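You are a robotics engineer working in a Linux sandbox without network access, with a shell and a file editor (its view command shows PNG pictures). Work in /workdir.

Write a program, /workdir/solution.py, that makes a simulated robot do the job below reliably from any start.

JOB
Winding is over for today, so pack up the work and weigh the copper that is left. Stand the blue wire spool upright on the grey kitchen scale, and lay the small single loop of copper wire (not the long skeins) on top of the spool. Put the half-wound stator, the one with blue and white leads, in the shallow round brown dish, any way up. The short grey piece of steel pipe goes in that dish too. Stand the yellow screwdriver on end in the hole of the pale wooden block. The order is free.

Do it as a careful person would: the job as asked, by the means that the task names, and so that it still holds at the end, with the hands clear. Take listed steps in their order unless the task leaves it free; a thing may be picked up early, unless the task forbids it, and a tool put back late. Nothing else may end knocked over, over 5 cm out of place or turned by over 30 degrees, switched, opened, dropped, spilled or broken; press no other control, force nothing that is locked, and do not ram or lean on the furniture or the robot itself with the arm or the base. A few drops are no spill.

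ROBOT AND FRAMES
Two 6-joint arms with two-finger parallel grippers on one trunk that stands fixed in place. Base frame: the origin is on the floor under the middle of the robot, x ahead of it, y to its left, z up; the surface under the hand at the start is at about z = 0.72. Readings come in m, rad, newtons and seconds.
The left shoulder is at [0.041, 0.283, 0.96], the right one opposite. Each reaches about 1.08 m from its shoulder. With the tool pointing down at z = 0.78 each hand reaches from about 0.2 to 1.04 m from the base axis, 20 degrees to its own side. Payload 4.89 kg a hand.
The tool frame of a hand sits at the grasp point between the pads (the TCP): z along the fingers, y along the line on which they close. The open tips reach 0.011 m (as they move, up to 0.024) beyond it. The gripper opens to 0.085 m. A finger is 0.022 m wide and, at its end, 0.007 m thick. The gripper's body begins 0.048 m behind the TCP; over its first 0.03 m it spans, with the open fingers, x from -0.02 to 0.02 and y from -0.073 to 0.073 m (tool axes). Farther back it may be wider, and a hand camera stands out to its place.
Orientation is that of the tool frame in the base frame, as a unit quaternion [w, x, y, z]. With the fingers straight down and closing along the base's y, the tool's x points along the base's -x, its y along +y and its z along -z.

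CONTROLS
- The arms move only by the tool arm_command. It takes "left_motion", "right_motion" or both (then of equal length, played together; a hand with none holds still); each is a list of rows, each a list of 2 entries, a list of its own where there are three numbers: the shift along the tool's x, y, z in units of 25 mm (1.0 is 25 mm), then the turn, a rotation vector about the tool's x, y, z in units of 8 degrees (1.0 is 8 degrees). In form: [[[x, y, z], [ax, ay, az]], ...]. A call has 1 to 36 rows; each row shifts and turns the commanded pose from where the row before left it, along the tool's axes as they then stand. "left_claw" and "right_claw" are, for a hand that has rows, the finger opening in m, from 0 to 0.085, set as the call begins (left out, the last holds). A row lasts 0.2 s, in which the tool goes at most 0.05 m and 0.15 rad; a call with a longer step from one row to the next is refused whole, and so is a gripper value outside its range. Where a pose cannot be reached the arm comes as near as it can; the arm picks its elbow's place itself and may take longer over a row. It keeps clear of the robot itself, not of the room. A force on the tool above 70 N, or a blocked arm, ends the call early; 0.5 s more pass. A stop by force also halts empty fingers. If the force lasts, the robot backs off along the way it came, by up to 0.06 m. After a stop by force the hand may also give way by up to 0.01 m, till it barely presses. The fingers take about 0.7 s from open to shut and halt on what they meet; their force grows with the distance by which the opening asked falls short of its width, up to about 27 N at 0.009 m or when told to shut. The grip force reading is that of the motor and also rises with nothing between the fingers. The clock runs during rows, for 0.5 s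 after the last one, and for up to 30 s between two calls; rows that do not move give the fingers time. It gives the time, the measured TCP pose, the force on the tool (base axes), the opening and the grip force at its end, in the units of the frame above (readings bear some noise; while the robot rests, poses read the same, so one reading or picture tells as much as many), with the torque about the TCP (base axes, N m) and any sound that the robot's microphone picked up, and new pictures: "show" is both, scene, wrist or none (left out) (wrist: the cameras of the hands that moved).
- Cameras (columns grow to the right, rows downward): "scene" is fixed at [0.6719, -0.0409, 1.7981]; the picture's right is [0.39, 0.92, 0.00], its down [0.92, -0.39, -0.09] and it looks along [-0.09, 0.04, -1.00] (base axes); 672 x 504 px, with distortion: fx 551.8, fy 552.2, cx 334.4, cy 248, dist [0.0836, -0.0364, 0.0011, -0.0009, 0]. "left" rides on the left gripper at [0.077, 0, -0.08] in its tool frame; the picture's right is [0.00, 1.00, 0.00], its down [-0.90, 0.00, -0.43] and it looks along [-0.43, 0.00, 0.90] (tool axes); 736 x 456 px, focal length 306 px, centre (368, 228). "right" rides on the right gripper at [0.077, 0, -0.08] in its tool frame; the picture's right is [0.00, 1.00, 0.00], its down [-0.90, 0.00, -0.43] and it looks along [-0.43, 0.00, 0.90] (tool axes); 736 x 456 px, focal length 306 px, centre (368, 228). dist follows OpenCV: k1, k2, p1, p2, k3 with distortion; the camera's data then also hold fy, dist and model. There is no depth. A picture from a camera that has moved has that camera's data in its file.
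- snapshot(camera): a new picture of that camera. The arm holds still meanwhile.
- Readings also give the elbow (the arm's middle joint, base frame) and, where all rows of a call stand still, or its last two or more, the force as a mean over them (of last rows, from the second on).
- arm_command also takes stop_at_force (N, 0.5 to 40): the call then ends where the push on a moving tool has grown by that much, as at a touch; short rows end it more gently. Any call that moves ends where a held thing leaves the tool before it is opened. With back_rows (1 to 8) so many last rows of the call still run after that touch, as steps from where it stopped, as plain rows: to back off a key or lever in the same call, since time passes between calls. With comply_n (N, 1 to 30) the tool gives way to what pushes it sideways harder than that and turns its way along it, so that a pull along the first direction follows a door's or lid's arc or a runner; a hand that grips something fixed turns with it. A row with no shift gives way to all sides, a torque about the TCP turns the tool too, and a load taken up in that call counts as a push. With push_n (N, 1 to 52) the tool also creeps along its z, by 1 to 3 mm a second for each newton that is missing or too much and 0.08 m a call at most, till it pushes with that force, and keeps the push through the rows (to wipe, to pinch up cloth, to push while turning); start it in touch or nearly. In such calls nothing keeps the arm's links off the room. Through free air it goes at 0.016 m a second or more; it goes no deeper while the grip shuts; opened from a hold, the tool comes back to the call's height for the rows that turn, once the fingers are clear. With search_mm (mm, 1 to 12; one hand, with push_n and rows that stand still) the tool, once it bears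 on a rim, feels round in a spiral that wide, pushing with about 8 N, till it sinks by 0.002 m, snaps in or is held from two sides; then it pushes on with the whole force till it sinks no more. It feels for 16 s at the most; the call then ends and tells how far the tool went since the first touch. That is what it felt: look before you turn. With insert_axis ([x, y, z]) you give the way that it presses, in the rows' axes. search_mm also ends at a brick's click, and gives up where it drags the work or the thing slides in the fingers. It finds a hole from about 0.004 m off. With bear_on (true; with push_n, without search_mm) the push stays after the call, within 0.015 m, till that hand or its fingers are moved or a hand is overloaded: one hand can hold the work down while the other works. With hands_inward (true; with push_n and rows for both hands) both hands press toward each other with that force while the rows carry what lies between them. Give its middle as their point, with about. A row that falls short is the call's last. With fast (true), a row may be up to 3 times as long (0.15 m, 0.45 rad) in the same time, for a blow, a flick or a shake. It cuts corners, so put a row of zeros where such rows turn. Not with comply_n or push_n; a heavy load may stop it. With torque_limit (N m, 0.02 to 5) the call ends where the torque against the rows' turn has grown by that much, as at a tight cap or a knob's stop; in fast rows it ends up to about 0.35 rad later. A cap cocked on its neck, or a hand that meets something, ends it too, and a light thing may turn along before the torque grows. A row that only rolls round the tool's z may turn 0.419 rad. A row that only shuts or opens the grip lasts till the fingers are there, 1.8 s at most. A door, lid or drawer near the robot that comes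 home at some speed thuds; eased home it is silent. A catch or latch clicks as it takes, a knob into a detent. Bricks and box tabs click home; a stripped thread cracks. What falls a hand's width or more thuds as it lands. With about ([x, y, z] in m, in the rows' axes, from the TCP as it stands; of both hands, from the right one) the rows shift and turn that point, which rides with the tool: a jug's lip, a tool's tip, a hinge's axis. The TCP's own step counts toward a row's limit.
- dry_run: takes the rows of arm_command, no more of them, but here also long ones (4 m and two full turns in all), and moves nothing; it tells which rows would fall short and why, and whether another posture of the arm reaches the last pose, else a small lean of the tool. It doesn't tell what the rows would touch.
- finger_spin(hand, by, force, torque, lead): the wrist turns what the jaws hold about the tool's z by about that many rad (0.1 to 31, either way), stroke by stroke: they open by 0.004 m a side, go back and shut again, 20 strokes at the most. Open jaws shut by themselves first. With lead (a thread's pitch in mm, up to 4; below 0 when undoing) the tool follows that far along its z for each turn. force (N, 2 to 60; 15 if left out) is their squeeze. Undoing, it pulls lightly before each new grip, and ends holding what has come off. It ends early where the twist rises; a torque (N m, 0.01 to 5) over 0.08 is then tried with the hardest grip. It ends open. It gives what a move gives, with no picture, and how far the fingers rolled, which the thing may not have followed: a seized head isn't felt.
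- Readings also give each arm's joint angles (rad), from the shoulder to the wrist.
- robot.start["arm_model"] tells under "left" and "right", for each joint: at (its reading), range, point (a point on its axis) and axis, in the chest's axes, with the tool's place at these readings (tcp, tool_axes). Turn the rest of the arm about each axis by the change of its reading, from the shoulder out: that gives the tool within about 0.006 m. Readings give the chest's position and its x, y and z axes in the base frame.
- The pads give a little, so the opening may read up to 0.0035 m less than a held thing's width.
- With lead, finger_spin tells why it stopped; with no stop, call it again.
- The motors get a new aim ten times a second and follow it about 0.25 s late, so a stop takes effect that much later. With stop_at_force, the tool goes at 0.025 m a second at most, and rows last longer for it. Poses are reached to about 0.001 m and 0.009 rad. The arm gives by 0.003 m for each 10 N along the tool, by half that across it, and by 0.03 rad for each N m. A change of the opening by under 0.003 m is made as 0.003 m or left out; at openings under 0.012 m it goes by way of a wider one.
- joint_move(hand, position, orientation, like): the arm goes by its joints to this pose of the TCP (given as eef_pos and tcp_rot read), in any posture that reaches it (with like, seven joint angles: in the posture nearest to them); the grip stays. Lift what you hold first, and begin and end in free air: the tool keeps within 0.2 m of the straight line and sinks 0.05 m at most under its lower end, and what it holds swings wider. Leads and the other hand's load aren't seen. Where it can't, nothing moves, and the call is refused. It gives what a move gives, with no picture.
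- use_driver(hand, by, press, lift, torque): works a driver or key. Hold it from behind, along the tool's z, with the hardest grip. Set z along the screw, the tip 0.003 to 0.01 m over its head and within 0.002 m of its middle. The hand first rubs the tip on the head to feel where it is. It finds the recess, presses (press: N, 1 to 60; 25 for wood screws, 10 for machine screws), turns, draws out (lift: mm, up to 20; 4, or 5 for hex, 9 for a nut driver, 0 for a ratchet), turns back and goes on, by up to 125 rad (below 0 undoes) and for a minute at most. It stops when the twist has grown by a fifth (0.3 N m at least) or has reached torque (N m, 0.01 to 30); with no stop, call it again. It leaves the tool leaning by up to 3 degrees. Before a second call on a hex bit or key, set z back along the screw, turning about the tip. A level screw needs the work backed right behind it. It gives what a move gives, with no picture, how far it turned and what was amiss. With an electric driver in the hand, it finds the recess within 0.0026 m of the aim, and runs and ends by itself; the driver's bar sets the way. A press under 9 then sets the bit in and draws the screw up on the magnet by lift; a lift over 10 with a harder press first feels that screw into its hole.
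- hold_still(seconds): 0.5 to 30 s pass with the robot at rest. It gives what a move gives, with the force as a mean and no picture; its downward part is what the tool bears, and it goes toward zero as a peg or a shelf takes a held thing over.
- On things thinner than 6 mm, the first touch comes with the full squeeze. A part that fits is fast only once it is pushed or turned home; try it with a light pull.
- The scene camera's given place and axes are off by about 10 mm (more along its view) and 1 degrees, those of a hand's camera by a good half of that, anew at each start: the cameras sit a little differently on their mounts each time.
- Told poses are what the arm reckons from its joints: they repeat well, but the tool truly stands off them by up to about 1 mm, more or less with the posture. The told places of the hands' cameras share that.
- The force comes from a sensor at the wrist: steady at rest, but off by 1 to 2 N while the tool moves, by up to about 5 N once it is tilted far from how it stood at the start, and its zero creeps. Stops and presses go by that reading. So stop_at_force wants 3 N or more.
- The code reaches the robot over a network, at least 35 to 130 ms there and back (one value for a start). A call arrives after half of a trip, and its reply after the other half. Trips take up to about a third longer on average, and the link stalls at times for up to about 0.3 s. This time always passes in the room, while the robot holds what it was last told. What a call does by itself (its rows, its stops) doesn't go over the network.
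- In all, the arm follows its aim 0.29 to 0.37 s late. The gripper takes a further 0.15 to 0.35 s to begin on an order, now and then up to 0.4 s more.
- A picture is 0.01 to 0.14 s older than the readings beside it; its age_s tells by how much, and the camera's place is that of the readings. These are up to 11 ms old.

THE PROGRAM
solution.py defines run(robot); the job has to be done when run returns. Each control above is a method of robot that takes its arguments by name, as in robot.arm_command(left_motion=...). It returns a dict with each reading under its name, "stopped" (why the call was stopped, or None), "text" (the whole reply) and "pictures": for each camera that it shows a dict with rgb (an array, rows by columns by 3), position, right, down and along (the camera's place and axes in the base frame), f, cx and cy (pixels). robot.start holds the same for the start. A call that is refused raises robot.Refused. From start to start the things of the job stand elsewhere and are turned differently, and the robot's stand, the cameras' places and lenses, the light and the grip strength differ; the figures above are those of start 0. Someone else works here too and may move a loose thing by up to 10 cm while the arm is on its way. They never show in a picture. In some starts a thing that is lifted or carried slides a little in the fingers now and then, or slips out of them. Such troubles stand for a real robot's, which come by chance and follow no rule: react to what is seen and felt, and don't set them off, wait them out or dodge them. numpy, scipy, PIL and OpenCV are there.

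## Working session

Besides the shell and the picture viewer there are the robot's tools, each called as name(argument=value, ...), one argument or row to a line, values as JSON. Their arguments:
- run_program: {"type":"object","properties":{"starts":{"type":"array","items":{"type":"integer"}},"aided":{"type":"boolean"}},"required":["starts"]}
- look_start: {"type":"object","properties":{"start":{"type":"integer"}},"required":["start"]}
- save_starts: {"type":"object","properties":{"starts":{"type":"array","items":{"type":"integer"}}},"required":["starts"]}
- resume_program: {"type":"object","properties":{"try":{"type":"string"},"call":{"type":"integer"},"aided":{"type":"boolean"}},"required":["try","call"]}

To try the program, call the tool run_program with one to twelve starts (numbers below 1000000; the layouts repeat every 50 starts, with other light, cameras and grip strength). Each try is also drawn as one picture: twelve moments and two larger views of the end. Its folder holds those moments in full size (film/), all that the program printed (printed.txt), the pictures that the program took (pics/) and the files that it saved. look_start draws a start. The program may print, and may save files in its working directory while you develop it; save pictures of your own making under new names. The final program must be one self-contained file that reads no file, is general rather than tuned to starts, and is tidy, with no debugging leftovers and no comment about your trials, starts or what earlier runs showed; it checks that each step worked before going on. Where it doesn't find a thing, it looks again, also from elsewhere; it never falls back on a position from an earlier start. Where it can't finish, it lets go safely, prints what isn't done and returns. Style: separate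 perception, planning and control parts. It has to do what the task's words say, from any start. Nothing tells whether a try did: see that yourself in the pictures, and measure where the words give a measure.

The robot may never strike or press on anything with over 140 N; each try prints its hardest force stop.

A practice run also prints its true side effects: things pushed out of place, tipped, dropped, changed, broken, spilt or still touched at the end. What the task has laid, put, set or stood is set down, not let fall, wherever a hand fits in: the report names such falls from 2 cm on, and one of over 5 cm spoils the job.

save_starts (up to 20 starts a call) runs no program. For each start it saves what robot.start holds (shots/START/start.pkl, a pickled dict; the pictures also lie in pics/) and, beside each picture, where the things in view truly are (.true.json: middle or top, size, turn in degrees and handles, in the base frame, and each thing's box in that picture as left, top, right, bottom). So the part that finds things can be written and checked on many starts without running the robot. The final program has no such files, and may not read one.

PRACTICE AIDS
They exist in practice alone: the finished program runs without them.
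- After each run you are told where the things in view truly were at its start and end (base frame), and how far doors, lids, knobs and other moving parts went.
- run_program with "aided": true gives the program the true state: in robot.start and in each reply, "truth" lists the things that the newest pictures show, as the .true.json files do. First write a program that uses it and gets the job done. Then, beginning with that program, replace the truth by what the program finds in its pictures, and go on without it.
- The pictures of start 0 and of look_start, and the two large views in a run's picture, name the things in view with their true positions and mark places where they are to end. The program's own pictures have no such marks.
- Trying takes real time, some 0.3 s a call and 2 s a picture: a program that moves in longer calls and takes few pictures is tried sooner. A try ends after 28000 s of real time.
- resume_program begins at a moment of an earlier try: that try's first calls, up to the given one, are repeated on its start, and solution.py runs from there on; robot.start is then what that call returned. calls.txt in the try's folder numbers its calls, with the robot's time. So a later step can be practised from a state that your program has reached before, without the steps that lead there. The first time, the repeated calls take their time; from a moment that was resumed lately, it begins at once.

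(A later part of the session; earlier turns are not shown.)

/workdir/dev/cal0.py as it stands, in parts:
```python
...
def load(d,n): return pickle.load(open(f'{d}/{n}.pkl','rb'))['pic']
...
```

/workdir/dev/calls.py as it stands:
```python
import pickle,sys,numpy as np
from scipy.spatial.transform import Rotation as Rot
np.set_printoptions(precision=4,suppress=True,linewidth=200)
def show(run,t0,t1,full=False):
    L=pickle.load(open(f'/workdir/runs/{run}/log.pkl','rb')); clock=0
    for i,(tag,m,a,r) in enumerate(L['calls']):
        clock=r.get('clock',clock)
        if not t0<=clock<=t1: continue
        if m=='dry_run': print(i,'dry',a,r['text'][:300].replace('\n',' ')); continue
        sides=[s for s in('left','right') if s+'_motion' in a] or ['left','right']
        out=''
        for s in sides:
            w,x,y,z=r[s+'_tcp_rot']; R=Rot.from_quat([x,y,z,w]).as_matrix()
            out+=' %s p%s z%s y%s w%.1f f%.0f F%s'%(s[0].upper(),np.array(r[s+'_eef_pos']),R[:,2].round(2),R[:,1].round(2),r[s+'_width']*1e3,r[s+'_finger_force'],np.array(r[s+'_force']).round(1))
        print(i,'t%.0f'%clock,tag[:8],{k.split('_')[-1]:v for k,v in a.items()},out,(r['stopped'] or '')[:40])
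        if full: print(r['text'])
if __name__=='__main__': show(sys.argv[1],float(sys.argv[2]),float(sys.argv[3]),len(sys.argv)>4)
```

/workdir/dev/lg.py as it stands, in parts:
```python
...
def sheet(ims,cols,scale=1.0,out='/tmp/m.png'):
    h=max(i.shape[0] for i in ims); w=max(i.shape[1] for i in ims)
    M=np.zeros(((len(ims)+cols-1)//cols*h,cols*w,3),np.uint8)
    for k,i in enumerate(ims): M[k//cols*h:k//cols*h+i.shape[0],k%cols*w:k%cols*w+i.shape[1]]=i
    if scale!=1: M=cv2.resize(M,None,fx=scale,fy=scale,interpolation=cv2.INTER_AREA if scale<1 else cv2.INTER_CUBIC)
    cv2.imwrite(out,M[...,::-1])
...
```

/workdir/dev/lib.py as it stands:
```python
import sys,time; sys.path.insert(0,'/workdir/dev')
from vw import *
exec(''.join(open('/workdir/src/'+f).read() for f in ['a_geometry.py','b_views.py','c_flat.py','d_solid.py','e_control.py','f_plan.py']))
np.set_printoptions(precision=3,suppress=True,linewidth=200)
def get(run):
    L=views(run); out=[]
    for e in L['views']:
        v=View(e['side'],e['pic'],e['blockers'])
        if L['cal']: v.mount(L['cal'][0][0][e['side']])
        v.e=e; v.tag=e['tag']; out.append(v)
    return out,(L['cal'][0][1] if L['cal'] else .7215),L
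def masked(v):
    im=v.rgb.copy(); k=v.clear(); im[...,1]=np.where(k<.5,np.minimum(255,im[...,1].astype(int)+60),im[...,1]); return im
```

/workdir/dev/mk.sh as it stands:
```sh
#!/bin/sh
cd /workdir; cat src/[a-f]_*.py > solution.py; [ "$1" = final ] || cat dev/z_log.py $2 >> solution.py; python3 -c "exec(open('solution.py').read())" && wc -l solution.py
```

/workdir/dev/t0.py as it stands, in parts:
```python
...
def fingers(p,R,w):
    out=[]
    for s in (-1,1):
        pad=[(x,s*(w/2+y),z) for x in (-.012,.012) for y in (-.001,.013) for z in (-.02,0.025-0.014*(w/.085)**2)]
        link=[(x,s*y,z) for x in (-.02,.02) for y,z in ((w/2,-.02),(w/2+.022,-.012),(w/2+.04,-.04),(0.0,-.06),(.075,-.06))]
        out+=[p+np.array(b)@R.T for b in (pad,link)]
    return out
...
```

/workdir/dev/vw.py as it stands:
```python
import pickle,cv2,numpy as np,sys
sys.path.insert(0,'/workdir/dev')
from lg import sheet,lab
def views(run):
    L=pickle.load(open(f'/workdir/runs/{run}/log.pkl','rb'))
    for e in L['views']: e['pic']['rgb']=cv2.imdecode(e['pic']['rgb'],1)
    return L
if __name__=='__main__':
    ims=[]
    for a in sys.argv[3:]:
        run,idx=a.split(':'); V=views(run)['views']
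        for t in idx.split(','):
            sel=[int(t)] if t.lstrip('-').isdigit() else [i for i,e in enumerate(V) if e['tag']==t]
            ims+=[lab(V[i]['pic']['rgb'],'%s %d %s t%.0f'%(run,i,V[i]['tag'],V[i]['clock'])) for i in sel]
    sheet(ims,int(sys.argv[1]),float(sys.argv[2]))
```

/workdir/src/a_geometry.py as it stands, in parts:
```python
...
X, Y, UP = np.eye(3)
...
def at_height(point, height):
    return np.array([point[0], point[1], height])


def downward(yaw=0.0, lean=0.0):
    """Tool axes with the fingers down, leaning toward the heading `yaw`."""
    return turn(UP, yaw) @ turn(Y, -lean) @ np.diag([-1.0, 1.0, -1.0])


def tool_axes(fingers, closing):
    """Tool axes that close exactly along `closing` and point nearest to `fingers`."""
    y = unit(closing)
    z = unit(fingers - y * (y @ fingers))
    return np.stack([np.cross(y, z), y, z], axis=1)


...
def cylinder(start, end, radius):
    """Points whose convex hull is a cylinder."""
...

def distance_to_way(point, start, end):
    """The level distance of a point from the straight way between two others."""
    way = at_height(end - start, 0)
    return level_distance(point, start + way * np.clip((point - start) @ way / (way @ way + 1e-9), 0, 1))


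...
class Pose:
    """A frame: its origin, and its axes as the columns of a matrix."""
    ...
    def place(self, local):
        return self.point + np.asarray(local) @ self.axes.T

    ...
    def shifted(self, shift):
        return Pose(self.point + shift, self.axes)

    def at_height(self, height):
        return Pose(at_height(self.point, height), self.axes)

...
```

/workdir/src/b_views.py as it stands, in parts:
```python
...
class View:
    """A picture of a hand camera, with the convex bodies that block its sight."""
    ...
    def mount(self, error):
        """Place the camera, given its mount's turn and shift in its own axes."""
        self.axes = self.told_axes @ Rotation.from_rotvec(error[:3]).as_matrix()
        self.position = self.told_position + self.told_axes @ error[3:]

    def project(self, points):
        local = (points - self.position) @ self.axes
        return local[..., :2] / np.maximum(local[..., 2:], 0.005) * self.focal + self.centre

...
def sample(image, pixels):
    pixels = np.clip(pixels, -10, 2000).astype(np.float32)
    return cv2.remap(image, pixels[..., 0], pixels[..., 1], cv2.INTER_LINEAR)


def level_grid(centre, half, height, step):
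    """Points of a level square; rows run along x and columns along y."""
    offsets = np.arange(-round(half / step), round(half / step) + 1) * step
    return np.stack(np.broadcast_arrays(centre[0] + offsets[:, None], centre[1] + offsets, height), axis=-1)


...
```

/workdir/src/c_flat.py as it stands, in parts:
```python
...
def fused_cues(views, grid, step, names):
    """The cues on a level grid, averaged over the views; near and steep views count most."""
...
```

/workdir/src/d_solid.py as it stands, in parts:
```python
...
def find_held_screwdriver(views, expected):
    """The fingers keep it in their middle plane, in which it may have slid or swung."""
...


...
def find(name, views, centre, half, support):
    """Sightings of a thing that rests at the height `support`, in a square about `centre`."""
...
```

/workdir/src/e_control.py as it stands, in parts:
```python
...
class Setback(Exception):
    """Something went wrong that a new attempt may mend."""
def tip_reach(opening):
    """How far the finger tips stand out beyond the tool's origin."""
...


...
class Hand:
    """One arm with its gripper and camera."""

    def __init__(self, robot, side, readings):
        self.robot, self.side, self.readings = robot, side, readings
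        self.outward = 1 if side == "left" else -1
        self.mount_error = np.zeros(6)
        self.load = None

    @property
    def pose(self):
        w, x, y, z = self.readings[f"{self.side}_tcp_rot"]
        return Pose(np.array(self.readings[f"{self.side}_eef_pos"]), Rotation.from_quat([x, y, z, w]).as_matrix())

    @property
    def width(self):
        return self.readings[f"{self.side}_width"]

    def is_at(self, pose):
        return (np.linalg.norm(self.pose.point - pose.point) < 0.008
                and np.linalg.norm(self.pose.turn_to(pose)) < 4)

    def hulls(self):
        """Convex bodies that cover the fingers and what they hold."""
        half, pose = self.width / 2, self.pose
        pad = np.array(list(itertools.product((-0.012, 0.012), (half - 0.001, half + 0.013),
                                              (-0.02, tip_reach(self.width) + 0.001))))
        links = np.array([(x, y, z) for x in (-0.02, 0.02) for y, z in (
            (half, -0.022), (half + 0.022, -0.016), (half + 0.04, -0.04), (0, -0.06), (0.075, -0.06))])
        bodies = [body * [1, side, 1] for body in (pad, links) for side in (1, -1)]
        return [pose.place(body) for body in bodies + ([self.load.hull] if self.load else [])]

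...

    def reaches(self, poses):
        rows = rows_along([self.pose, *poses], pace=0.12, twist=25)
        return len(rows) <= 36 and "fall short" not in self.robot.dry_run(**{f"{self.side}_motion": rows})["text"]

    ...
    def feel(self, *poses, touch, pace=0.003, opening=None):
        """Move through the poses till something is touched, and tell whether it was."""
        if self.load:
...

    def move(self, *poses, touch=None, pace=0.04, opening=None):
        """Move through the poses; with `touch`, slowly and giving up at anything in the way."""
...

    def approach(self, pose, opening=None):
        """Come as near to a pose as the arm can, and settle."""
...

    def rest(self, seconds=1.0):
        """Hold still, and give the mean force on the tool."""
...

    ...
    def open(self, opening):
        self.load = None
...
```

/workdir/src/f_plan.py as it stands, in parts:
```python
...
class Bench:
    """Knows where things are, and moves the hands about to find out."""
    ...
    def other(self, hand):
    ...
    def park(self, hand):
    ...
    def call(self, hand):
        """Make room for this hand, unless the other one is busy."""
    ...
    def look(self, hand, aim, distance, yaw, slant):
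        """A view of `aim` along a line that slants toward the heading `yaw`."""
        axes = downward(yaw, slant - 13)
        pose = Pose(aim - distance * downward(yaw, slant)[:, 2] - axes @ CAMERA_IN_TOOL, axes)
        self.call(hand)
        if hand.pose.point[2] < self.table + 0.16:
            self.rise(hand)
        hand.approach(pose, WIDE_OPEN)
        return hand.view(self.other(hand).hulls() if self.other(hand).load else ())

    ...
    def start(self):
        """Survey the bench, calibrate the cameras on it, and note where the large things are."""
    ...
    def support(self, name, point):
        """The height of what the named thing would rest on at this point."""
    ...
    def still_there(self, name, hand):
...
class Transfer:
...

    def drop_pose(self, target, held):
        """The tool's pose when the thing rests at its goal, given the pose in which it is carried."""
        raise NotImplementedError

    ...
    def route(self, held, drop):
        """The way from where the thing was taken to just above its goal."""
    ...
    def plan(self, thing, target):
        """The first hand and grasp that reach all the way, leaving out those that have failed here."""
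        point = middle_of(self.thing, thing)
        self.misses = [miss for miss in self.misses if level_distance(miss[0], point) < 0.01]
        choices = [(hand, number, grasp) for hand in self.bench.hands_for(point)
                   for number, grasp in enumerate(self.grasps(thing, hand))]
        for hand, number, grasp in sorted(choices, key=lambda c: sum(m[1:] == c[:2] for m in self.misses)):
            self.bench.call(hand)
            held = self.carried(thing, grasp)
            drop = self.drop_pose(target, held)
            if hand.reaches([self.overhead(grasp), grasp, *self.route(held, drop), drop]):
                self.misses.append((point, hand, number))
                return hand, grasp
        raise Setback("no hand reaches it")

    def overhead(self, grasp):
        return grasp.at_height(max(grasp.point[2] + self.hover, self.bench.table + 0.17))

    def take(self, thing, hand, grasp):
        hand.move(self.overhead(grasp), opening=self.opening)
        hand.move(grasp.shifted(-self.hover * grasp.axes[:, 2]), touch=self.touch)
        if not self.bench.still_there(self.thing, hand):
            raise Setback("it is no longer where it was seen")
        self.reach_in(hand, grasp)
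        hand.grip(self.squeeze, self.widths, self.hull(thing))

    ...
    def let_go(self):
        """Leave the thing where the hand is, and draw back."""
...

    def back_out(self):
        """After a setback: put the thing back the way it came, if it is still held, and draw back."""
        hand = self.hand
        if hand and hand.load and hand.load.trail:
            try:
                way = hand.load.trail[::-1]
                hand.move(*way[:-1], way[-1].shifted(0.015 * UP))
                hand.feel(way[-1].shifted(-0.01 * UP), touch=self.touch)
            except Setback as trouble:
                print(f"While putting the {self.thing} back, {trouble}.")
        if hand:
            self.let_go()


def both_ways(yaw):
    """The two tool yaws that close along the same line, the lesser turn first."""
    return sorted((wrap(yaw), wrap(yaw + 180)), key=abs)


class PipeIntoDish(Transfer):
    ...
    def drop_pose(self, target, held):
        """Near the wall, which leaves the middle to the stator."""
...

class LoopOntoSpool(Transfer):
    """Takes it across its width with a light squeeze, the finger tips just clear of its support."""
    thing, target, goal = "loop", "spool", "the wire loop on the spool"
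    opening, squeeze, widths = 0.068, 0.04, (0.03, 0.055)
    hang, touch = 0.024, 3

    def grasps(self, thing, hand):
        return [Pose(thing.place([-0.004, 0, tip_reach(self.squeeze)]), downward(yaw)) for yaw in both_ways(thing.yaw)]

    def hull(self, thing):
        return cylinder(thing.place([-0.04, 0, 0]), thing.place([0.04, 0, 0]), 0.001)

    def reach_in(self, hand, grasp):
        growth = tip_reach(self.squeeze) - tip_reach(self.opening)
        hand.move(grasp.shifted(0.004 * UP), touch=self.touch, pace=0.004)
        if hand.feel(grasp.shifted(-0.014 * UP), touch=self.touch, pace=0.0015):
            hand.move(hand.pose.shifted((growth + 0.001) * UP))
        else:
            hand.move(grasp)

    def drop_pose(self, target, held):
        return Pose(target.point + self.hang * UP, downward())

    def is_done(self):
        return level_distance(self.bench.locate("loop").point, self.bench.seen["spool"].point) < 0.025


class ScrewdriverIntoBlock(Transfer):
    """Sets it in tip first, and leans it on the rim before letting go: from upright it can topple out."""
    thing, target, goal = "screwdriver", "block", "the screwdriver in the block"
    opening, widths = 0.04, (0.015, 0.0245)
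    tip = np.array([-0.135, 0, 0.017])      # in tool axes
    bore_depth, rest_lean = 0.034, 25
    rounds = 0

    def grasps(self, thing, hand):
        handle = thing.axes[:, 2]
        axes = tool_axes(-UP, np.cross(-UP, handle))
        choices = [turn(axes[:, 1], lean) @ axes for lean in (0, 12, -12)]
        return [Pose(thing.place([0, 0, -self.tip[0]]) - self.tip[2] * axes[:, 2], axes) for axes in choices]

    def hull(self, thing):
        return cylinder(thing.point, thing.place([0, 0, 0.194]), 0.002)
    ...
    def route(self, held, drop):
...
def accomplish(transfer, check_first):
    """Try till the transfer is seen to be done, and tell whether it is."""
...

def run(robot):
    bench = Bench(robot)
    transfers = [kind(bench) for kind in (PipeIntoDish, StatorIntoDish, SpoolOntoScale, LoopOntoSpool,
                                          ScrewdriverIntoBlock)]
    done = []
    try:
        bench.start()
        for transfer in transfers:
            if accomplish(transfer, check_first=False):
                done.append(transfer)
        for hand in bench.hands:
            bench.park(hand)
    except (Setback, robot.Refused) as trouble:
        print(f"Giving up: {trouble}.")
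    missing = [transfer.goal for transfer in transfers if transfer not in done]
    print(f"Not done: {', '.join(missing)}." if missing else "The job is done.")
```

View /tmp/m.png

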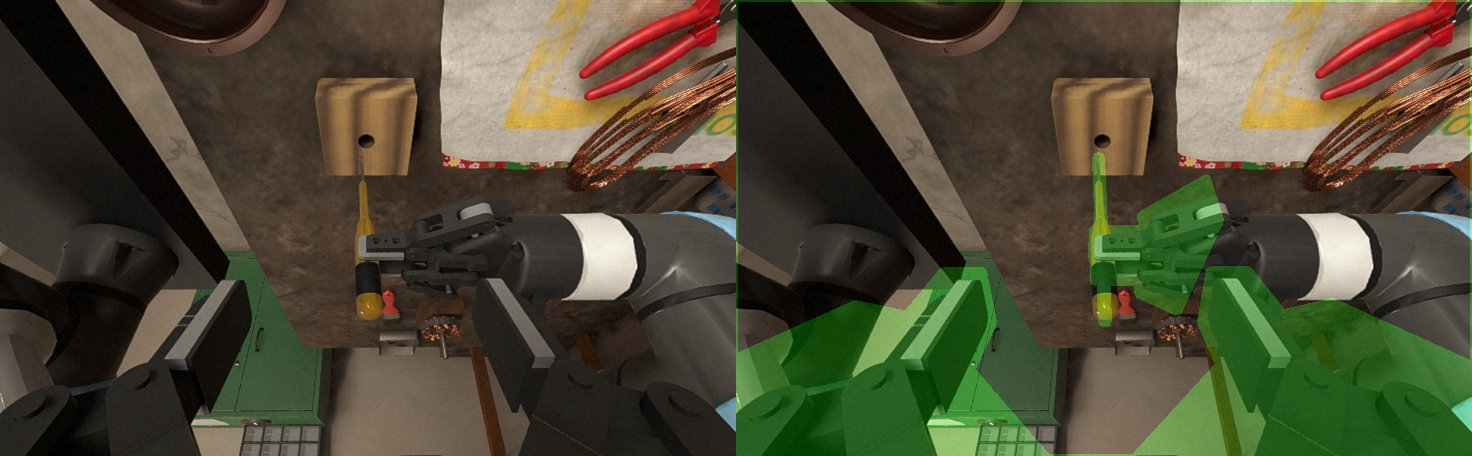

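```bash
cd /workdir; python3 - <<'EOF'
s=open('src/e_control.py').read()
old=s[s.index("    def hulls(self):"):s.index("    def reaches(self, poses):")]
new='''    def fingers(self):
        """Convex bodies that cover the fingers."""
        half = self.width / 2
        pad = np.array(list(itertools.product((-0.012, 0.012), (half - 0.001, half + 0.013),
                                              (-0.02, tip_reach(self.width) + 0.001))))
        links = np.array([(x, y, z) for x in (-0.02, 0.02) for y, z in (
            (half, -0.022), (half + 0.022, -0.016), (half + 0.04, -0.04), (0, -0.06), (0.075, -0.06))])
        return [self.pose.place(body * [1, side, 1]) for body in (pad, links) for side in (1, -1)]

    def view(self, hidden=()):
        """A new picture, in which the hand's fingers, its load and the `hidden` bodies are masked."""
        blockers = [*self.fingers(), *hidden] + ([self.pose.place(self.load.hull)] if self.load else [])
        view = View(self.side, self.robot.snapshot(camera=self.side)["pictures"][self.side], blockers)
        view.mount(self.mount_error)
        return view

'''
s=s.replace(old,new)
s=s.replace('''    def is_at(self, pose):''','''    @property
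    def grip_force(self):
        return self.readings[f"{self.side}_finger_force"]

    def is_at(self, pose):''')
open('src/e_control.py','w').write(s)

s=open('src/f_plan.py').read()
s=s.replace("hand.view(self.other(hand).hulls() if self.other(hand).load else ())","hand.view(self.other(hand).fingers() if self.other(hand).load else ())")
s=s.replace("if hand.reaches([self.overhead(grasp), grasp, *self.route(held, drop), drop]):","if hand.reaches([*self.way_in(grasp), grasp, *self.route(held, drop), drop]):")
old=s[s.index("    def overhead(self, grasp):"):s.index("        if not self.bench.still_there(self.thing, hand):")]
new='''    def way_in(self, grasp):
        """A pose high over the grasp, and the one from which the fingers go straight in."""
        hovering = grasp.shifted(-self.hover * grasp.axes[:, 2])
        return hovering.at_height(max(hovering.point[2], self.bench.table + 0.17)), hovering

    def take(self, thing, hand, grasp):
        overhead, hovering = self.way_in(grasp)
        hand.move(overhead, opening=self.opening)
        hand.move(hovering, touch=self.touch)
'''
s=s.replace(old,new)
old=s[s.index("    def back_out(self):"):s.index("def both_ways(yaw):")]
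new='''    def put_back(self, hand):
        """Take the thing back the way it came; where that is barred, lower it till it rests."""
        way = hand.load.trail[::-1]
        self.bench.call(hand)
        try:
            if way:
                hand.move(*way[:-1], way[-1].at_height(min(way[-1].point[2] + 0.015, way[0].point[2])))
        finally:
            if hand.load:
                hand.feel(hand.pose.at_height(self.bench.table), touch=self.touch)

    def back_out(self):
        """After a setback: put down what is still held, and draw back."""
        if self.hand and self.hand.load:
            try:
                self.put_back(self.hand)
            except Setback as trouble:
                print(f"While putting the {self.thing} back, {trouble}.")
        if self.hand:
            self.let_go()


'''
s=s.replace(old,new)
old=s[s.index("class LoopOntoSpool(Transfer):"):s.index("    def drop_pose(self, target, held):\n        return Pose(target.point + self.hang * UP, downward())")]
new='''class LoopOntoSpool(Transfer):
    """Takes it across its width, with a squeeze from which it springs back."""
    thing, target, goal = "loop", "spool", "the wire loop on the spool"
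    opening, squeeze, widths = 0.064, 0.033, (0.025, 0.04)
    hang, touch = 0.024, 3

    def grasps(self, thing, hand):
        return [Pose(thing.place([-0.003, 0, tip_reach(self.opening)]), downward(yaw)) for yaw in both_ways(thing.yaw)]

    def hull(self, thing):
        return cylinder(thing.place([-0.04, 0, 0]), thing.place([0.04, 0, 0]), 0.018)

    def reach_in(self, hand, grasp):
        """The wire is thin and the tips reach farther as they close: close by steps, skimming its support."""
        hand.move(grasp.shifted(0.003 * UP), touch=self.touch, pace=0.004)
        if not hand.feel(grasp.shifted(-0.012 * UP), touch=self.touch, pace=0.001):
            raise Setback("the fingers did not meet what it lies on")
        floor = hand.pose.point[2] - tip_reach(hand.width) + 0.0003
        for opening in np.linspace(self.opening, self.squeeze, 6)[1:]:
            hand.approach(hand.pose.at_height(floor + tip_reach(opening)), opening)

    def lift(self, thing, hand):
        super().lift(thing, hand)
        hand.rest()
        if hand.grip_force < 0.4:
            raise Setback("the fingers did not keep it")

'''
s=s.replace(old,new)
s=s.replace("    rounds = 0\n","")
old=s[s.index("def run(robot):"):]
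new='''def run(robot):
    bench = Bench(robot)
    transfers = [kind(bench) for kind in (PipeIntoDish, StatorIntoDish, SpoolOntoScale, LoopOntoSpool,
                                          ScrewdriverIntoBlock)]
    done = dict.fromkeys((transfer.thing for transfer in transfers), False)
    try:
        bench.start()
        for transfer in transfers:
            if done.get(transfer.target, True):
                done[transfer.thing] = accomplish(transfer, check_first=False)
        for transfer in transfers[:-1]:
            if done[transfer.thing] and transfer.stays_visible:
                done[transfer.thing] = accomplish(transfer, check_first=True)
    except (Setback, robot.Refused) as trouble:
        print(f"Giving up: {trouble}.")
    try:
        for transfer in transfers:
            transfer.back_out()
        for hand in bench.hands:
            bench.park(hand)
    except (Setback, robot.Refused) as trouble:
        print(f"While drawing back, {trouble}.")
    missing = [transfer.goal for transfer in transfers if not done[transfer.thing]]
    print(f"Not done: {', '.join(missing)}." if missing else "The job is done.")
'''
s=s.replace(old,new)
open('src/f_plan.py','w').write(s)
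s=open('src/a_geometry.py').read()
s=s.replace("\n\n\n\ndef distance_to_way","\n\n\ndef distance_to_way")
open('src/a_geometry.py','w').write(s)
EOF
python3 - <<'EOF'
import sys; sys.path.insert(0,'dev')
from lib import *
V,z,L=get('021_start0')
calls=L['calls']
for v in [v for v in V if v.tag=='watch']:
    v.blockers=v.blockers[:-1]
    r=calls[406][3]; h=Hand(None,'right',r); pose=h.pose
    held=find_held_screwdriver([v],Pose(pose.place(ScrewdriverIntoBlock.tip),tool_axes(UP,pose.axes[:,1])))
    print(held.score,held.point,held.axes[:,2],v.e['truth']['taped screwdriver']['centre'],find('block',[v],np.array([.45,-.23,0]),.125,z)[0])
EOF
dev/mk.sh
```

```text
0.42934583082180505 [ 0.444 -0.231  0.792] [ 0.044 -0.001  0.999] [0.448, -0.231, 0.889] Sighting(point=array([ 0.45 , -0.229,  0.765]), axes=array([[1., 0., 0.],
       [0., 1., 0.],
       [0., 0., 1.]]), score=0.7236881256103516)
0.4411070088306877 [ 0.444 -0.231  0.792] [ 0.042 -0.001  0.999] [0.448, -0.231, 0.889] Sighting(point=array([ 0.45 , -0.23 ,  0.765]), axes=array([[1., 0., 0.],
       [0., 1., 0.],
       [0., 0., 1.]]), score=0.6990372538566589)
0.4372541939685202 [ 0.443 -0.231  0.792] [ 0.043 -0.001  0.999] [0.448, -0.231, 0.889] Sighting(point=array([ 0.45 , -0.23 ,  0.765]), axes=array([[1., 0., 0.],
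       [0., 1., 0.],
       [0., 0., 1.]]), score=0.7004628777503967)
0.43891877957717323 [ 0.444 -0.231  0.792] [ 0.039 -0.001  0.999] [0.448, -0.231, 0.889] Sighting(point=array([ 0.45 , -0.229,  0.765]), axes=array([[1., 0., 0.],
       [0., 1., 0.],
       [0., 0., 1.]]), score=0.7124459147453308)
1401 solution.py
```

run_program(
  starts=[0,1],
  aided=true,
)

```text
start 0: the program ran to its end; ended at 1762 s after 835 calls; force stops 0; side effects: none; picture: runs/024_start0/film.png
truly, at the start (base frame, m): pipe drift middle [0.842, -0.119, 0.729], turned -9.0 degrees; ceiling fan cover middle [0.297, -0.033, 0.74], turned 2.0 degrees; blue wire spool middle [0.891, 0.254, 0.766], turned -86.0 degrees; kitchen scale pan top [0.43, 0.218, 0.738], turned 0.0 degrees; small copper coil middle [0.714, 0.066, 0.723]; half-wound stator middle [0.82, 0.032, 0.778], turned -91.0 degrees; taped screwdriver middle [0.706, -0.068, 0.729], turned 21.0 degrees; pale winding stand bore top [0.45, -0.23, 0.744], turned -90.0 degrees; pale winding stand middle [0.45, -0.23, 0.742], turned -90.0 degrees; kitchen scale tare button middle [0.485, 0.114, 0.739], slid to -0.0 (shut 0.0, open 0.002); pliers handle middle [0.756, -0.121, 0.73], turned to -0.0 degrees (shut 0.0, open 32.0); pliers middle [0.775, -0.136, 0.73], turned 38.0 degrees; kitchen scale middle [0.43, 0.2, 0.729], turned 0.0 degrees; thin copper skein middle [0.835, -0.224, 0.728]; thick copper skein middle [0.834, -0.206, 0.724]; thick copper skein middle [0.852, -0.231, 0.725]
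truly, at the end (base frame, m): pipe drift middle [0.35, -0.033, 0.732], turned 3.0 degrees; ceiling fan cover middle [0.297, -0.033, 0.74], turned 2.0 degrees; blue wire spool middle [0.431, 0.222, 0.782], turned -82.0 degrees; small copper coil middle [0.432, 0.222, 0.827]; half-wound stator middle [0.287, -0.031, 0.784], turned -92.0 degrees; taped screwdriver middle [0.412, -0.228, 0.818], turned -3.0 degrees; pale winding stand bore top [0.45, -0.23, 0.744], turned -90.0 degrees; pale winding stand middle [0.45, -0.23, 0.742], turned -90.0 degrees; kitchen scale middle [0.43, 0.2, 0.729], turned 0.0 degrees; long screwdriver middle [0.77, -0.675, 0.73], turned -90.0 degrees
truly, parts that move: kitchen scale tare button slides from 0 (shut) to 2 (open) mm: -0 at the start, -0 to -0 on the way, -0 at the end; pliers handle turns from 0 (shut) to 32 (open) degrees: -0 at the start, -0 to -0 on the way, -0 at the end; stator bearing turns from 0 (shut) to 360 (open) degrees: 0 at the start, 0 to 0 on the way, -0 at the end; tool drawer slides from 0 (shut) to 320 (open) mm: 0 at the start, 0 to 0 on the way, 0 at the end; tape drawer slides from 0 (shut) to 320 (open) mm: 0 at the start, 0 to 0 on the way, 0 at the end; vice screw turns from 0 (shut) to 5040 (open) degrees: 0.1 at the start, 0.1 to 0.1 on the way, 0.1 at the end; vice tommy bar slides from 0 (shut) to 132 (open) mm: -0 at the start, -0 to -0 on the way, -0 at the end
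table 0.7215
dish 0.73(-0,-0) pipe 0.64(0,-0) in:0.65 R w16.1 in:0.66 dz-0 pipe 0.64(-1,1) => True t166
dish 0.73(-0,-0) stator 0.67(0,1,1) in:0.56 L w12.9 in:0.63 dz2 stator 0.61(-1,1,3) => True t259
scale 0.77(-1,1) spool 0.75(-1,1) in:0.73 L w53.6 in:0.59 dz2 spool 0.71(-0,1) => True t390
spool 0.72(-0,1) loop 0.67(1,0) in:0.71 L w33.6 in:0.50 dz-2 loop NONE Looking over the bench for the loop.
loop NONE loop NONE loop NONE Looking over the bench for the loop.
loop NONE loop NONE loop NONE Setback with the loop: the loop was not found.
spool 0.56(-1,1) loop NONE Looking over the bench for the loop.
loop NONE loop NONE loop NONE Looking over the bench for the loop.
loop NONE loop NONE loop NONE Setback with the loop: the loop was not found.
spool 0.56(-1,1) loop NONE Looking over the bench for the loop.
loop NONE loop NONE loop NONE Looking over the bench for the loop.
loop NONE loop NONE loop NONE Setback with the loop: the loop was not found.
spool 0.57(-1,1) loop NONE Looking over the bench for the loop.
loop NONE loop NONE loop NONE Looking over the bench for the loop.
loop NONE loop NONE loop NONE Setback with the loop: the loop was not found.
spool 0.56(-1,1) loop NONE Looking over the bench for the loop.
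loop NONE loop NONE loop NONE Looking over the bench for the loop.
loop NONE loop NONE loop NONE Setback with the loop: the loop was not found.
spool 0.56(-1,1) loop NONE Looking over the bench for the loop.
loop NONE loop NONE loop NONE Looking over the bench for the loop.
loop NONE loop NONE loop NONE Setback with the loop: the loop was not found.
=> False t1639
block 0.75(-0,1) screwdriver 0.85(-3,-1,-0) in:0.78 R w18.5 held 0.48(-0,-0,-1) held 0.48(-0,-1,-2) dz-3 stand 0.57 28 => True t1727
stator 0.59(-1,1,3) => True t1741
spool 0.56(-1,1) => True t1758
Not done: the wire loop on the spool.

start 1: the program ran to its end; ended at 1972 s after 950 calls; force stops 0; side effects: none; picture: runs/024_start1/film.png
truly, at the start (base frame, m): pipe drift middle [0.892, -0.069, 0.729], turned -9.0 degrees; ceiling fan cover middle [0.345, 0.012, 0.74], turned -90.0 degrees; blue wire spool middle [0.941, 0.304, 0.766], turned -86.0 degrees; kitchen scale pan top [0.48, 0.268, 0.738], turned 0.0 degrees; small copper coil middle [0.764, 0.116, 0.723]; half-wound stator middle [0.87, 0.082, 0.778], turned -91.0 degrees; taped screwdriver middle [0.756, -0.018, 0.729], turned 21.0 degrees; pale winding stand bore top [0.5, -0.18, 0.744], turned -90.0 degrees; kitchen scale middle [0.48, 0.25, 0.729], turned 0.0 degrees; pale winding stand middle [0.5, -0.18, 0.742], turned -90.0 degrees; kitchen scale tare button middle [0.535, 0.164, 0.739], slid to -0.0 (shut 0.0, open 0.002); pliers handle middle [0.806, -0.071, 0.73], turned to -0.0 degrees (shut 0.0, open 32.0); pliers middle [0.825, -0.086, 0.73], turned 38.0 degrees; stator lead middle [0.887, 0.119, 0.808]; stator lead middle [0.877, 0.087, 0.825]; thin copper skein middle [0.885, -0.174, 0.728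]
truly, at the end (base frame, m): pipe drift middle [0.396, 0.012, 0.732], turned -1.0 degrees; ceiling fan cover middle [0.345, 0.012, 0.74], turned -90.0 degrees; blue wire spool middle [0.48, 0.268, 0.782], turned -86.0 degrees; small copper coil middle [0.479, 0.268, 0.827]; half-wound stator middle [0.337, 0.015, 0.784], turned -91.0 degrees; taped screwdriver middle [0.756, -0.018, 0.729], turned 21.0 degrees; pale winding stand bore top [0.5, -0.18, 0.744], turned -90.0 degrees; kitchen scale middle [0.48, 0.25, 0.729], turned 0.0 degrees; pale winding stand middle [0.5, -0.18, 0.742], turned -90.0 degrees; kitchen scale tare button middle [0.535, 0.164, 0.739], slid to -0.0 (shut 0.0, open 0.002); paint brush middle [0.565, -0.77, 0.728], turned -84.0 degrees; tape drawer middle [0.46, -0.394, 0.586], slid to 0.0 (shut 0.0, open 0.32)
truly, parts that move: kitchen scale tare button slides from 0 (shut) to 2 (open) mm: -0 at the start, -0 to -0 on the way, -0 at the end; pliers handle turns from 0 (shut) to 32 (open) degrees: -0 at the start, -0 to -0 on the way, 0 at the end; tool drawer slides from 0 (shut) to 320 (open) mm: 0 at the start, 0 to 0 on the way, 0 at the end; tape drawer slides from 0 (shut) to 320 (open) mm: 0 at the start, 0 to 0 on the way, 0 at the end; stator bearing turns from 0 (shut) to 360 (open) degrees: 0 at the start, 0 to 0 on the way, -0 at the end; vice screw turns from 0 (shut) to 5040 (open) degrees: 0.1 at the start, 0.1 to 0.1 on the way, 0.1 at the end; vice tommy bar slides from 0 (shut) to 132 (open) mm: -0 at the start, -0 to -0 on the way, -0 at the end; vice jaw slides from 0 (shut) to 70 (open) mm: 0 at the start, 0 to 0 on the way, 0 at the end
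table 0.7206
dish 0.72(-1,-2) pipe 0.69(0,-2) in:0.69 R w15.9 in:0.66 dz-0 pipe 0.60(-2,0) => True t172
dish 0.72(-1,-2) stator 0.69(-0,-0,-0) in:0.64 L w12.8 in:0.65 dz0 stator 0.62(-1,-0,1) => True t260
scale 0.77(-1,-1) spool 0.74(-1,-0) in:0.73 L w53.6 in:0.59 dz-0 spool 0.73(-2,0) => True t392
spool 0.73(-2,-1) loop 0.66(1,-2) in:0.69 L w30.8 in:0.50 dz-2 loop NONE Looking over the bench for the loop.
loop NONE loop NONE loop NONE Looking over the bench for the loop.
loop NONE loop NONE loop NONE Setback with the loop: the loop was not found.
spool 0.55(-1,-1) loop NONE Looking over the bench for the loop.
loop NONE loop NONE loop NONE Looking over the bench for the loop.
loop NONE loop NONE loop NONE Setback with the loop: the loop was not found.
spool 0.56(-1,-1) loop NONE Looking over the bench for the loop.
loop NONE loop NONE loop NONE Looking over the bench for the loop.
loop NONE loop NONE loop NONE Setback with the loop: the loop was not found.
spool 0.56(-1,-1) loop NONE Looking over the bench for the loop.
loop NONE loop NONE loop NONE Looking over the bench for the loop.
loop NONE loop NONE loop NONE Setback with the loop: the loop was not found.
spool 0.56(-1,-1) loop NONE Looking over the bench for the loop.
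loop NONE loop NONE loop NONE Looking over the bench for the loop.
loop NONE loop NONE loop NONE Setback with the loop: the loop was not found.
spool 0.56(-1,-1) loop NONE Looking over the bench for the loop.
loop NONE loop NONE loop NONE Looking over the bench for the loop.
loop NONE loop NONE loop NONE Setback with the loop: the loop was not found.
=> False t1680
block 0.75(-1,-0) screwdriver 0.82(-3,-2,-0) Setback with the screwdriver: no hand reaches it.
block 0.76(-1,-0) screwdriver 0.77(-5,-3,-1) screwdriver 0.82(-3,-2,-1) Setback with the screwdriver: no hand reaches it.
block 0.76(-1,-0) screwdriver 0.78(-5,-3,-1) screwdriver 0.83(-3,-2,-1) Setback with the screwdriver: no hand reaches it.
block 0.75(-1,-0) screwdriver 0.76(-5,-3,-0) screwdriver 0.83(-3,-2,0) Setback with the screwdriver: no hand reaches it.
block 0.76(-2,-0) screwdriver 0.77(-5,-3,-1) screwdriver 0.83(-3,-2,-0) Setback with the screwdriver: no hand reaches it.
block 0.76(-2,-0) screwdriver 0.77(-5,-3,-1) screwdriver 0.83(-3,-2,-1) Setback with the screwdriver: no hand reaches it.
=> False t1943
stator 0.60(-1,-0,1) => True t1953
spool 0.56(-2,0) => True t1969
Not done: the wire loop on the spool, the screwdriver in the block.
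```

```bash
cd /workdir; python3 dev/calls.py 024_start1 1700 1730 | grep dry | cut -c1-400; python3 - <<'EOF'
import sys; sys.path.insert(0,'dev')
from lib import *
ims=[]
for run in ('024_start0','024_start1'):
    V,z,L=get(run)
    i=[k for k,v in enumerate(V) if v.tag=='st_spool'][-1]
    c=np.array(V[i+1].e['truth']['blue wire spool']['centre']); c[2]=z+0.018+0.088
    ims.append(cv2.resize(masked(V[i])[100:456,190:546],(320,320)))
    for v in V[i+1:i+4]:
        g=level_grid(c,0.08,c[2]+0.002,0.0005); ims.append(sample(v.rgb,v.project(g)))
    maps,un=fused_cues(V[i+1:i+4],g[::2,::2],0.001,{'copper'})
    ims.append(cv2.resize((np.dstack([maps['copper']]*3)*255).astype(np.uint8),None,fx=2,fy=2))
    print([round(s.score,2) for s in find('loop',V[i+1:i+4],c,0.05,c[2])])
sheet(ims,5,1.0)
EOF
```

```text
450 dry {'left_motion': 15} left hand would fall short: row 9, 10, 11, 12, 13, 14, 15 (row 9: joint 3 at its end (1 is at the shoulder); short by 0.002 m and 0.07 rad; no clear posture reaches the last pose from here)
451 dry {'left_motion': 15} left hand would fall short: row 9, 10, 11, 12, 13, 14, 15 (row 9: joint 3 at its end (1 is at the shoulder); short by 0.002 m and 0.07 rad; no clear posture reaches the last pose from here)
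452 dry {'left_motion': 15} left hand would fall short: row 9, 10, 11, 12, 13, 14, 15 (row 9: joint 3 at its end (1 is at the shoulder); short by 0.002 m and 0.07 rad; no clear posture reaches the last pose from here)
455 dry {'right_motion': 18} right hand would fall short: row 15 (row 15: joint 3 at its end (1 is at the shoulder); short by 0.003 m and 0.279 rad; another posture of the arm reaches the last pose)
456 dry {'right_motion': 18} right hand would fall short: row 15 (row 15: joint 3 at its end (1 is at the shoulder); short by 0.002 m and 0.279 rad; another posture of the arm reaches the last pose)
457 dry {'right_motion': 18} right hand would fall short: row 15 (row 15: joint 3 at its end (1 is at the shoulder); short by 0.003 m and 0.279 rad; another posture of the arm reaches the last pose)
[0.54, 0.34, 0.33, 0.31]
[0.5, 0.3, 0.3, 0.29]
```

View /tmp/m.png

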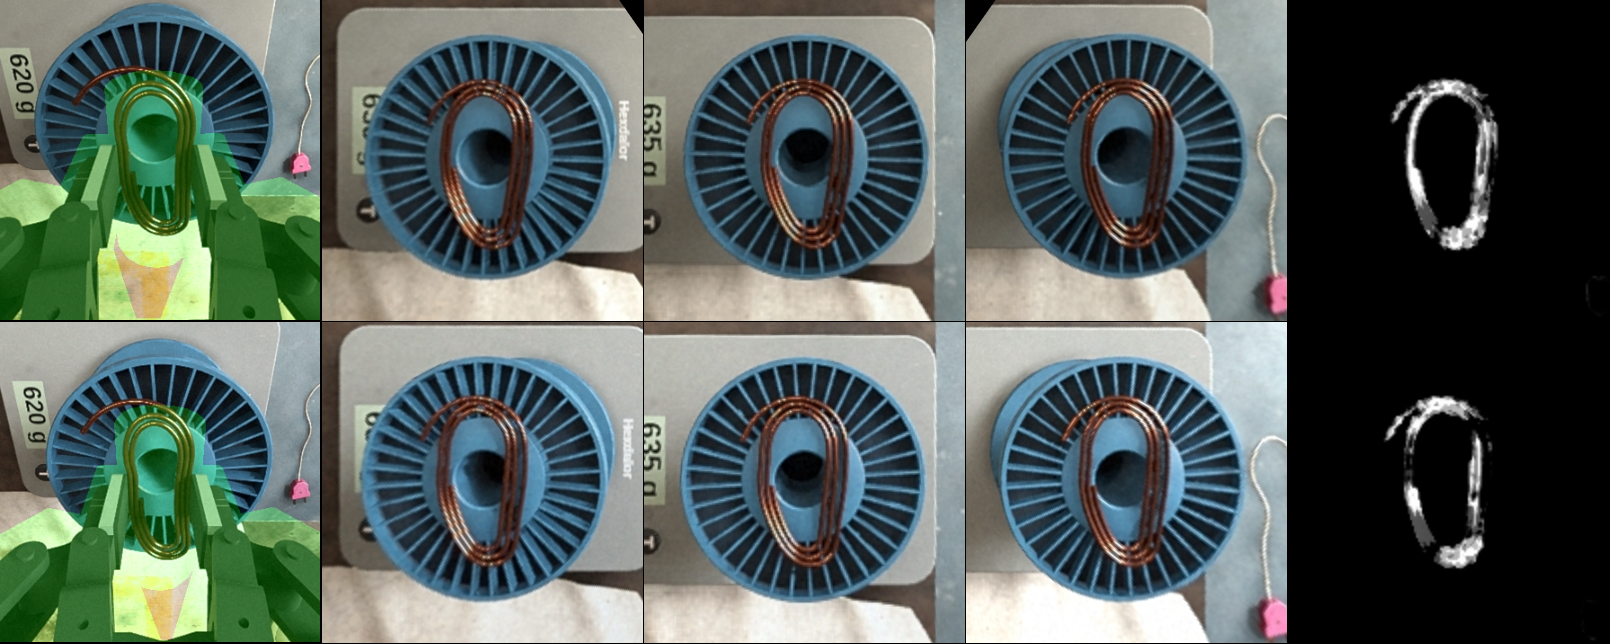

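```bash
cd /workdir; for r in 021_start0 022_start0 022_start4 023_start0 023_start4 023_start1 023_start5 024_start0 024_start1; do echo $r $(stat -c '%y' runs/$r/solution.py | cut -c12-19) $(stat -c '%y' runs/$r/pics/000_left.png | cut -c12-19) $(stat -c '%y' runs/$r/pics/$(ls runs/$r/pics | tail -1) | cut -c12-19) $(stat -c '%y' runs/$r/film.png | cut -c12-19); done; stat -c '%y %n' dev/x_loop.py dev/lib.py dev/calls.py dev/vw.py solution.py; ls -l --time-style=full-iso runs/024_start0/pics/*.png | awk '{print $7,$9}' | cut -c1-8,19- | sed -n '1~12p'; head -5 runs/024_start0/calls.txt; du -sh runs; df -h /workdir | tail -1
```

```text
021_start0 01:49:24 00:00:00 00:00:00 00:00:00
022_start0 03:16:26 00:00:00 00:00:00 00:00:00
022_start4 03:16:27 00:00:00 00:00:00 00:00:00
023_start0 04:00:03 00:00:00 00:00:00 00:00:00
023_start4 04:00:04 00:00:00 00:00:00 00:00:00
023_start1 04:00:04 00:00:00 00:00:00 00:00:00
023_start5 04:00:04 00:00:00 00:00:00 00:00:00
024_start0 04:59:29 00:00:00 00:00:00 00:00:00
024_start1 04:59:30 00:00:00 00:00:00 00:00:00
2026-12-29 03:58:33.204697100 +0000 dev/x_loop.py
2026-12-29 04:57:53.572770231 +0000 dev/lib.py
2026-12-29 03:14:40.204600866 +0000 dev/calls.py
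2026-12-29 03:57:58.444695829 +0000 dev/vw.py
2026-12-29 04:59:02.152829735 +0000 solution.py
00:00:00 runs/024_start0/pics/000_left.png
00:00:00 runs/024_start0/pics/028_left.png
00:00:00 runs/024_start0/pics/071_right.png
00:00:00 runs/024_start0/pics/117_right.png
00:00:00 runs/024_start0/pics/177_left.png
00:00:00 runs/024_start0/pics/221_left.png
00:00:00 runs/024_start0/pics/247_right.png
00:00:00 runs/024_start0/pics/275_left.png
00:00:00 runs/024_start0/pics/302_right.png
00:00:00 runs/024_start0/pics/329_left.png
00:00:00 runs/024_start0/pics/355_right.png
00:00:00 runs/024_start0/pics/382_left.png
00:00:00 runs/024_start0/pics/409_right.png
00:00:00 runs/024_start0/pics/436_left.png
00:00:00 runs/024_start0/pics/462_right.png
00:00:00 runs/024_start0/pics/489_left.png
00:00:00 runs/024_start0/pics/514_right.png
00:00:00 runs/024_start0/pics/541_left.png
00:00:00 runs/024_start0/pics/567_right.png
00:00:00 runs/024_start0/pics/594_left.png
00:00:00 runs/024_start0/pics/620_right.png
00:00:00 runs/024_start0/pics/646_left.png
00:00:00 runs/024_start0/pics/672_right.png
00:00:00 runs/024_start0/pics/699_left.png
00:00:00 runs/024_start0/pics/725_right.png
00:00:00 runs/024_start0/pics/751_left.png
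00:00:00 runs/024_start0/pics/777_right.png
00:00:00 runs/024_start0/pics/803_left.png
00:00:00 runs/024_start0/pics/829_right.png
00:00:00 runs/024_start0/pics/861_left.png
1 2.7 s arm_command
2 4.8 s arm_command
3 4.8 s snapshot
4 8.4 s arm_command
5 8.5 s snapshot
1.6G	runs
/dev/vda        252G  3.1G   79G   4% /
```

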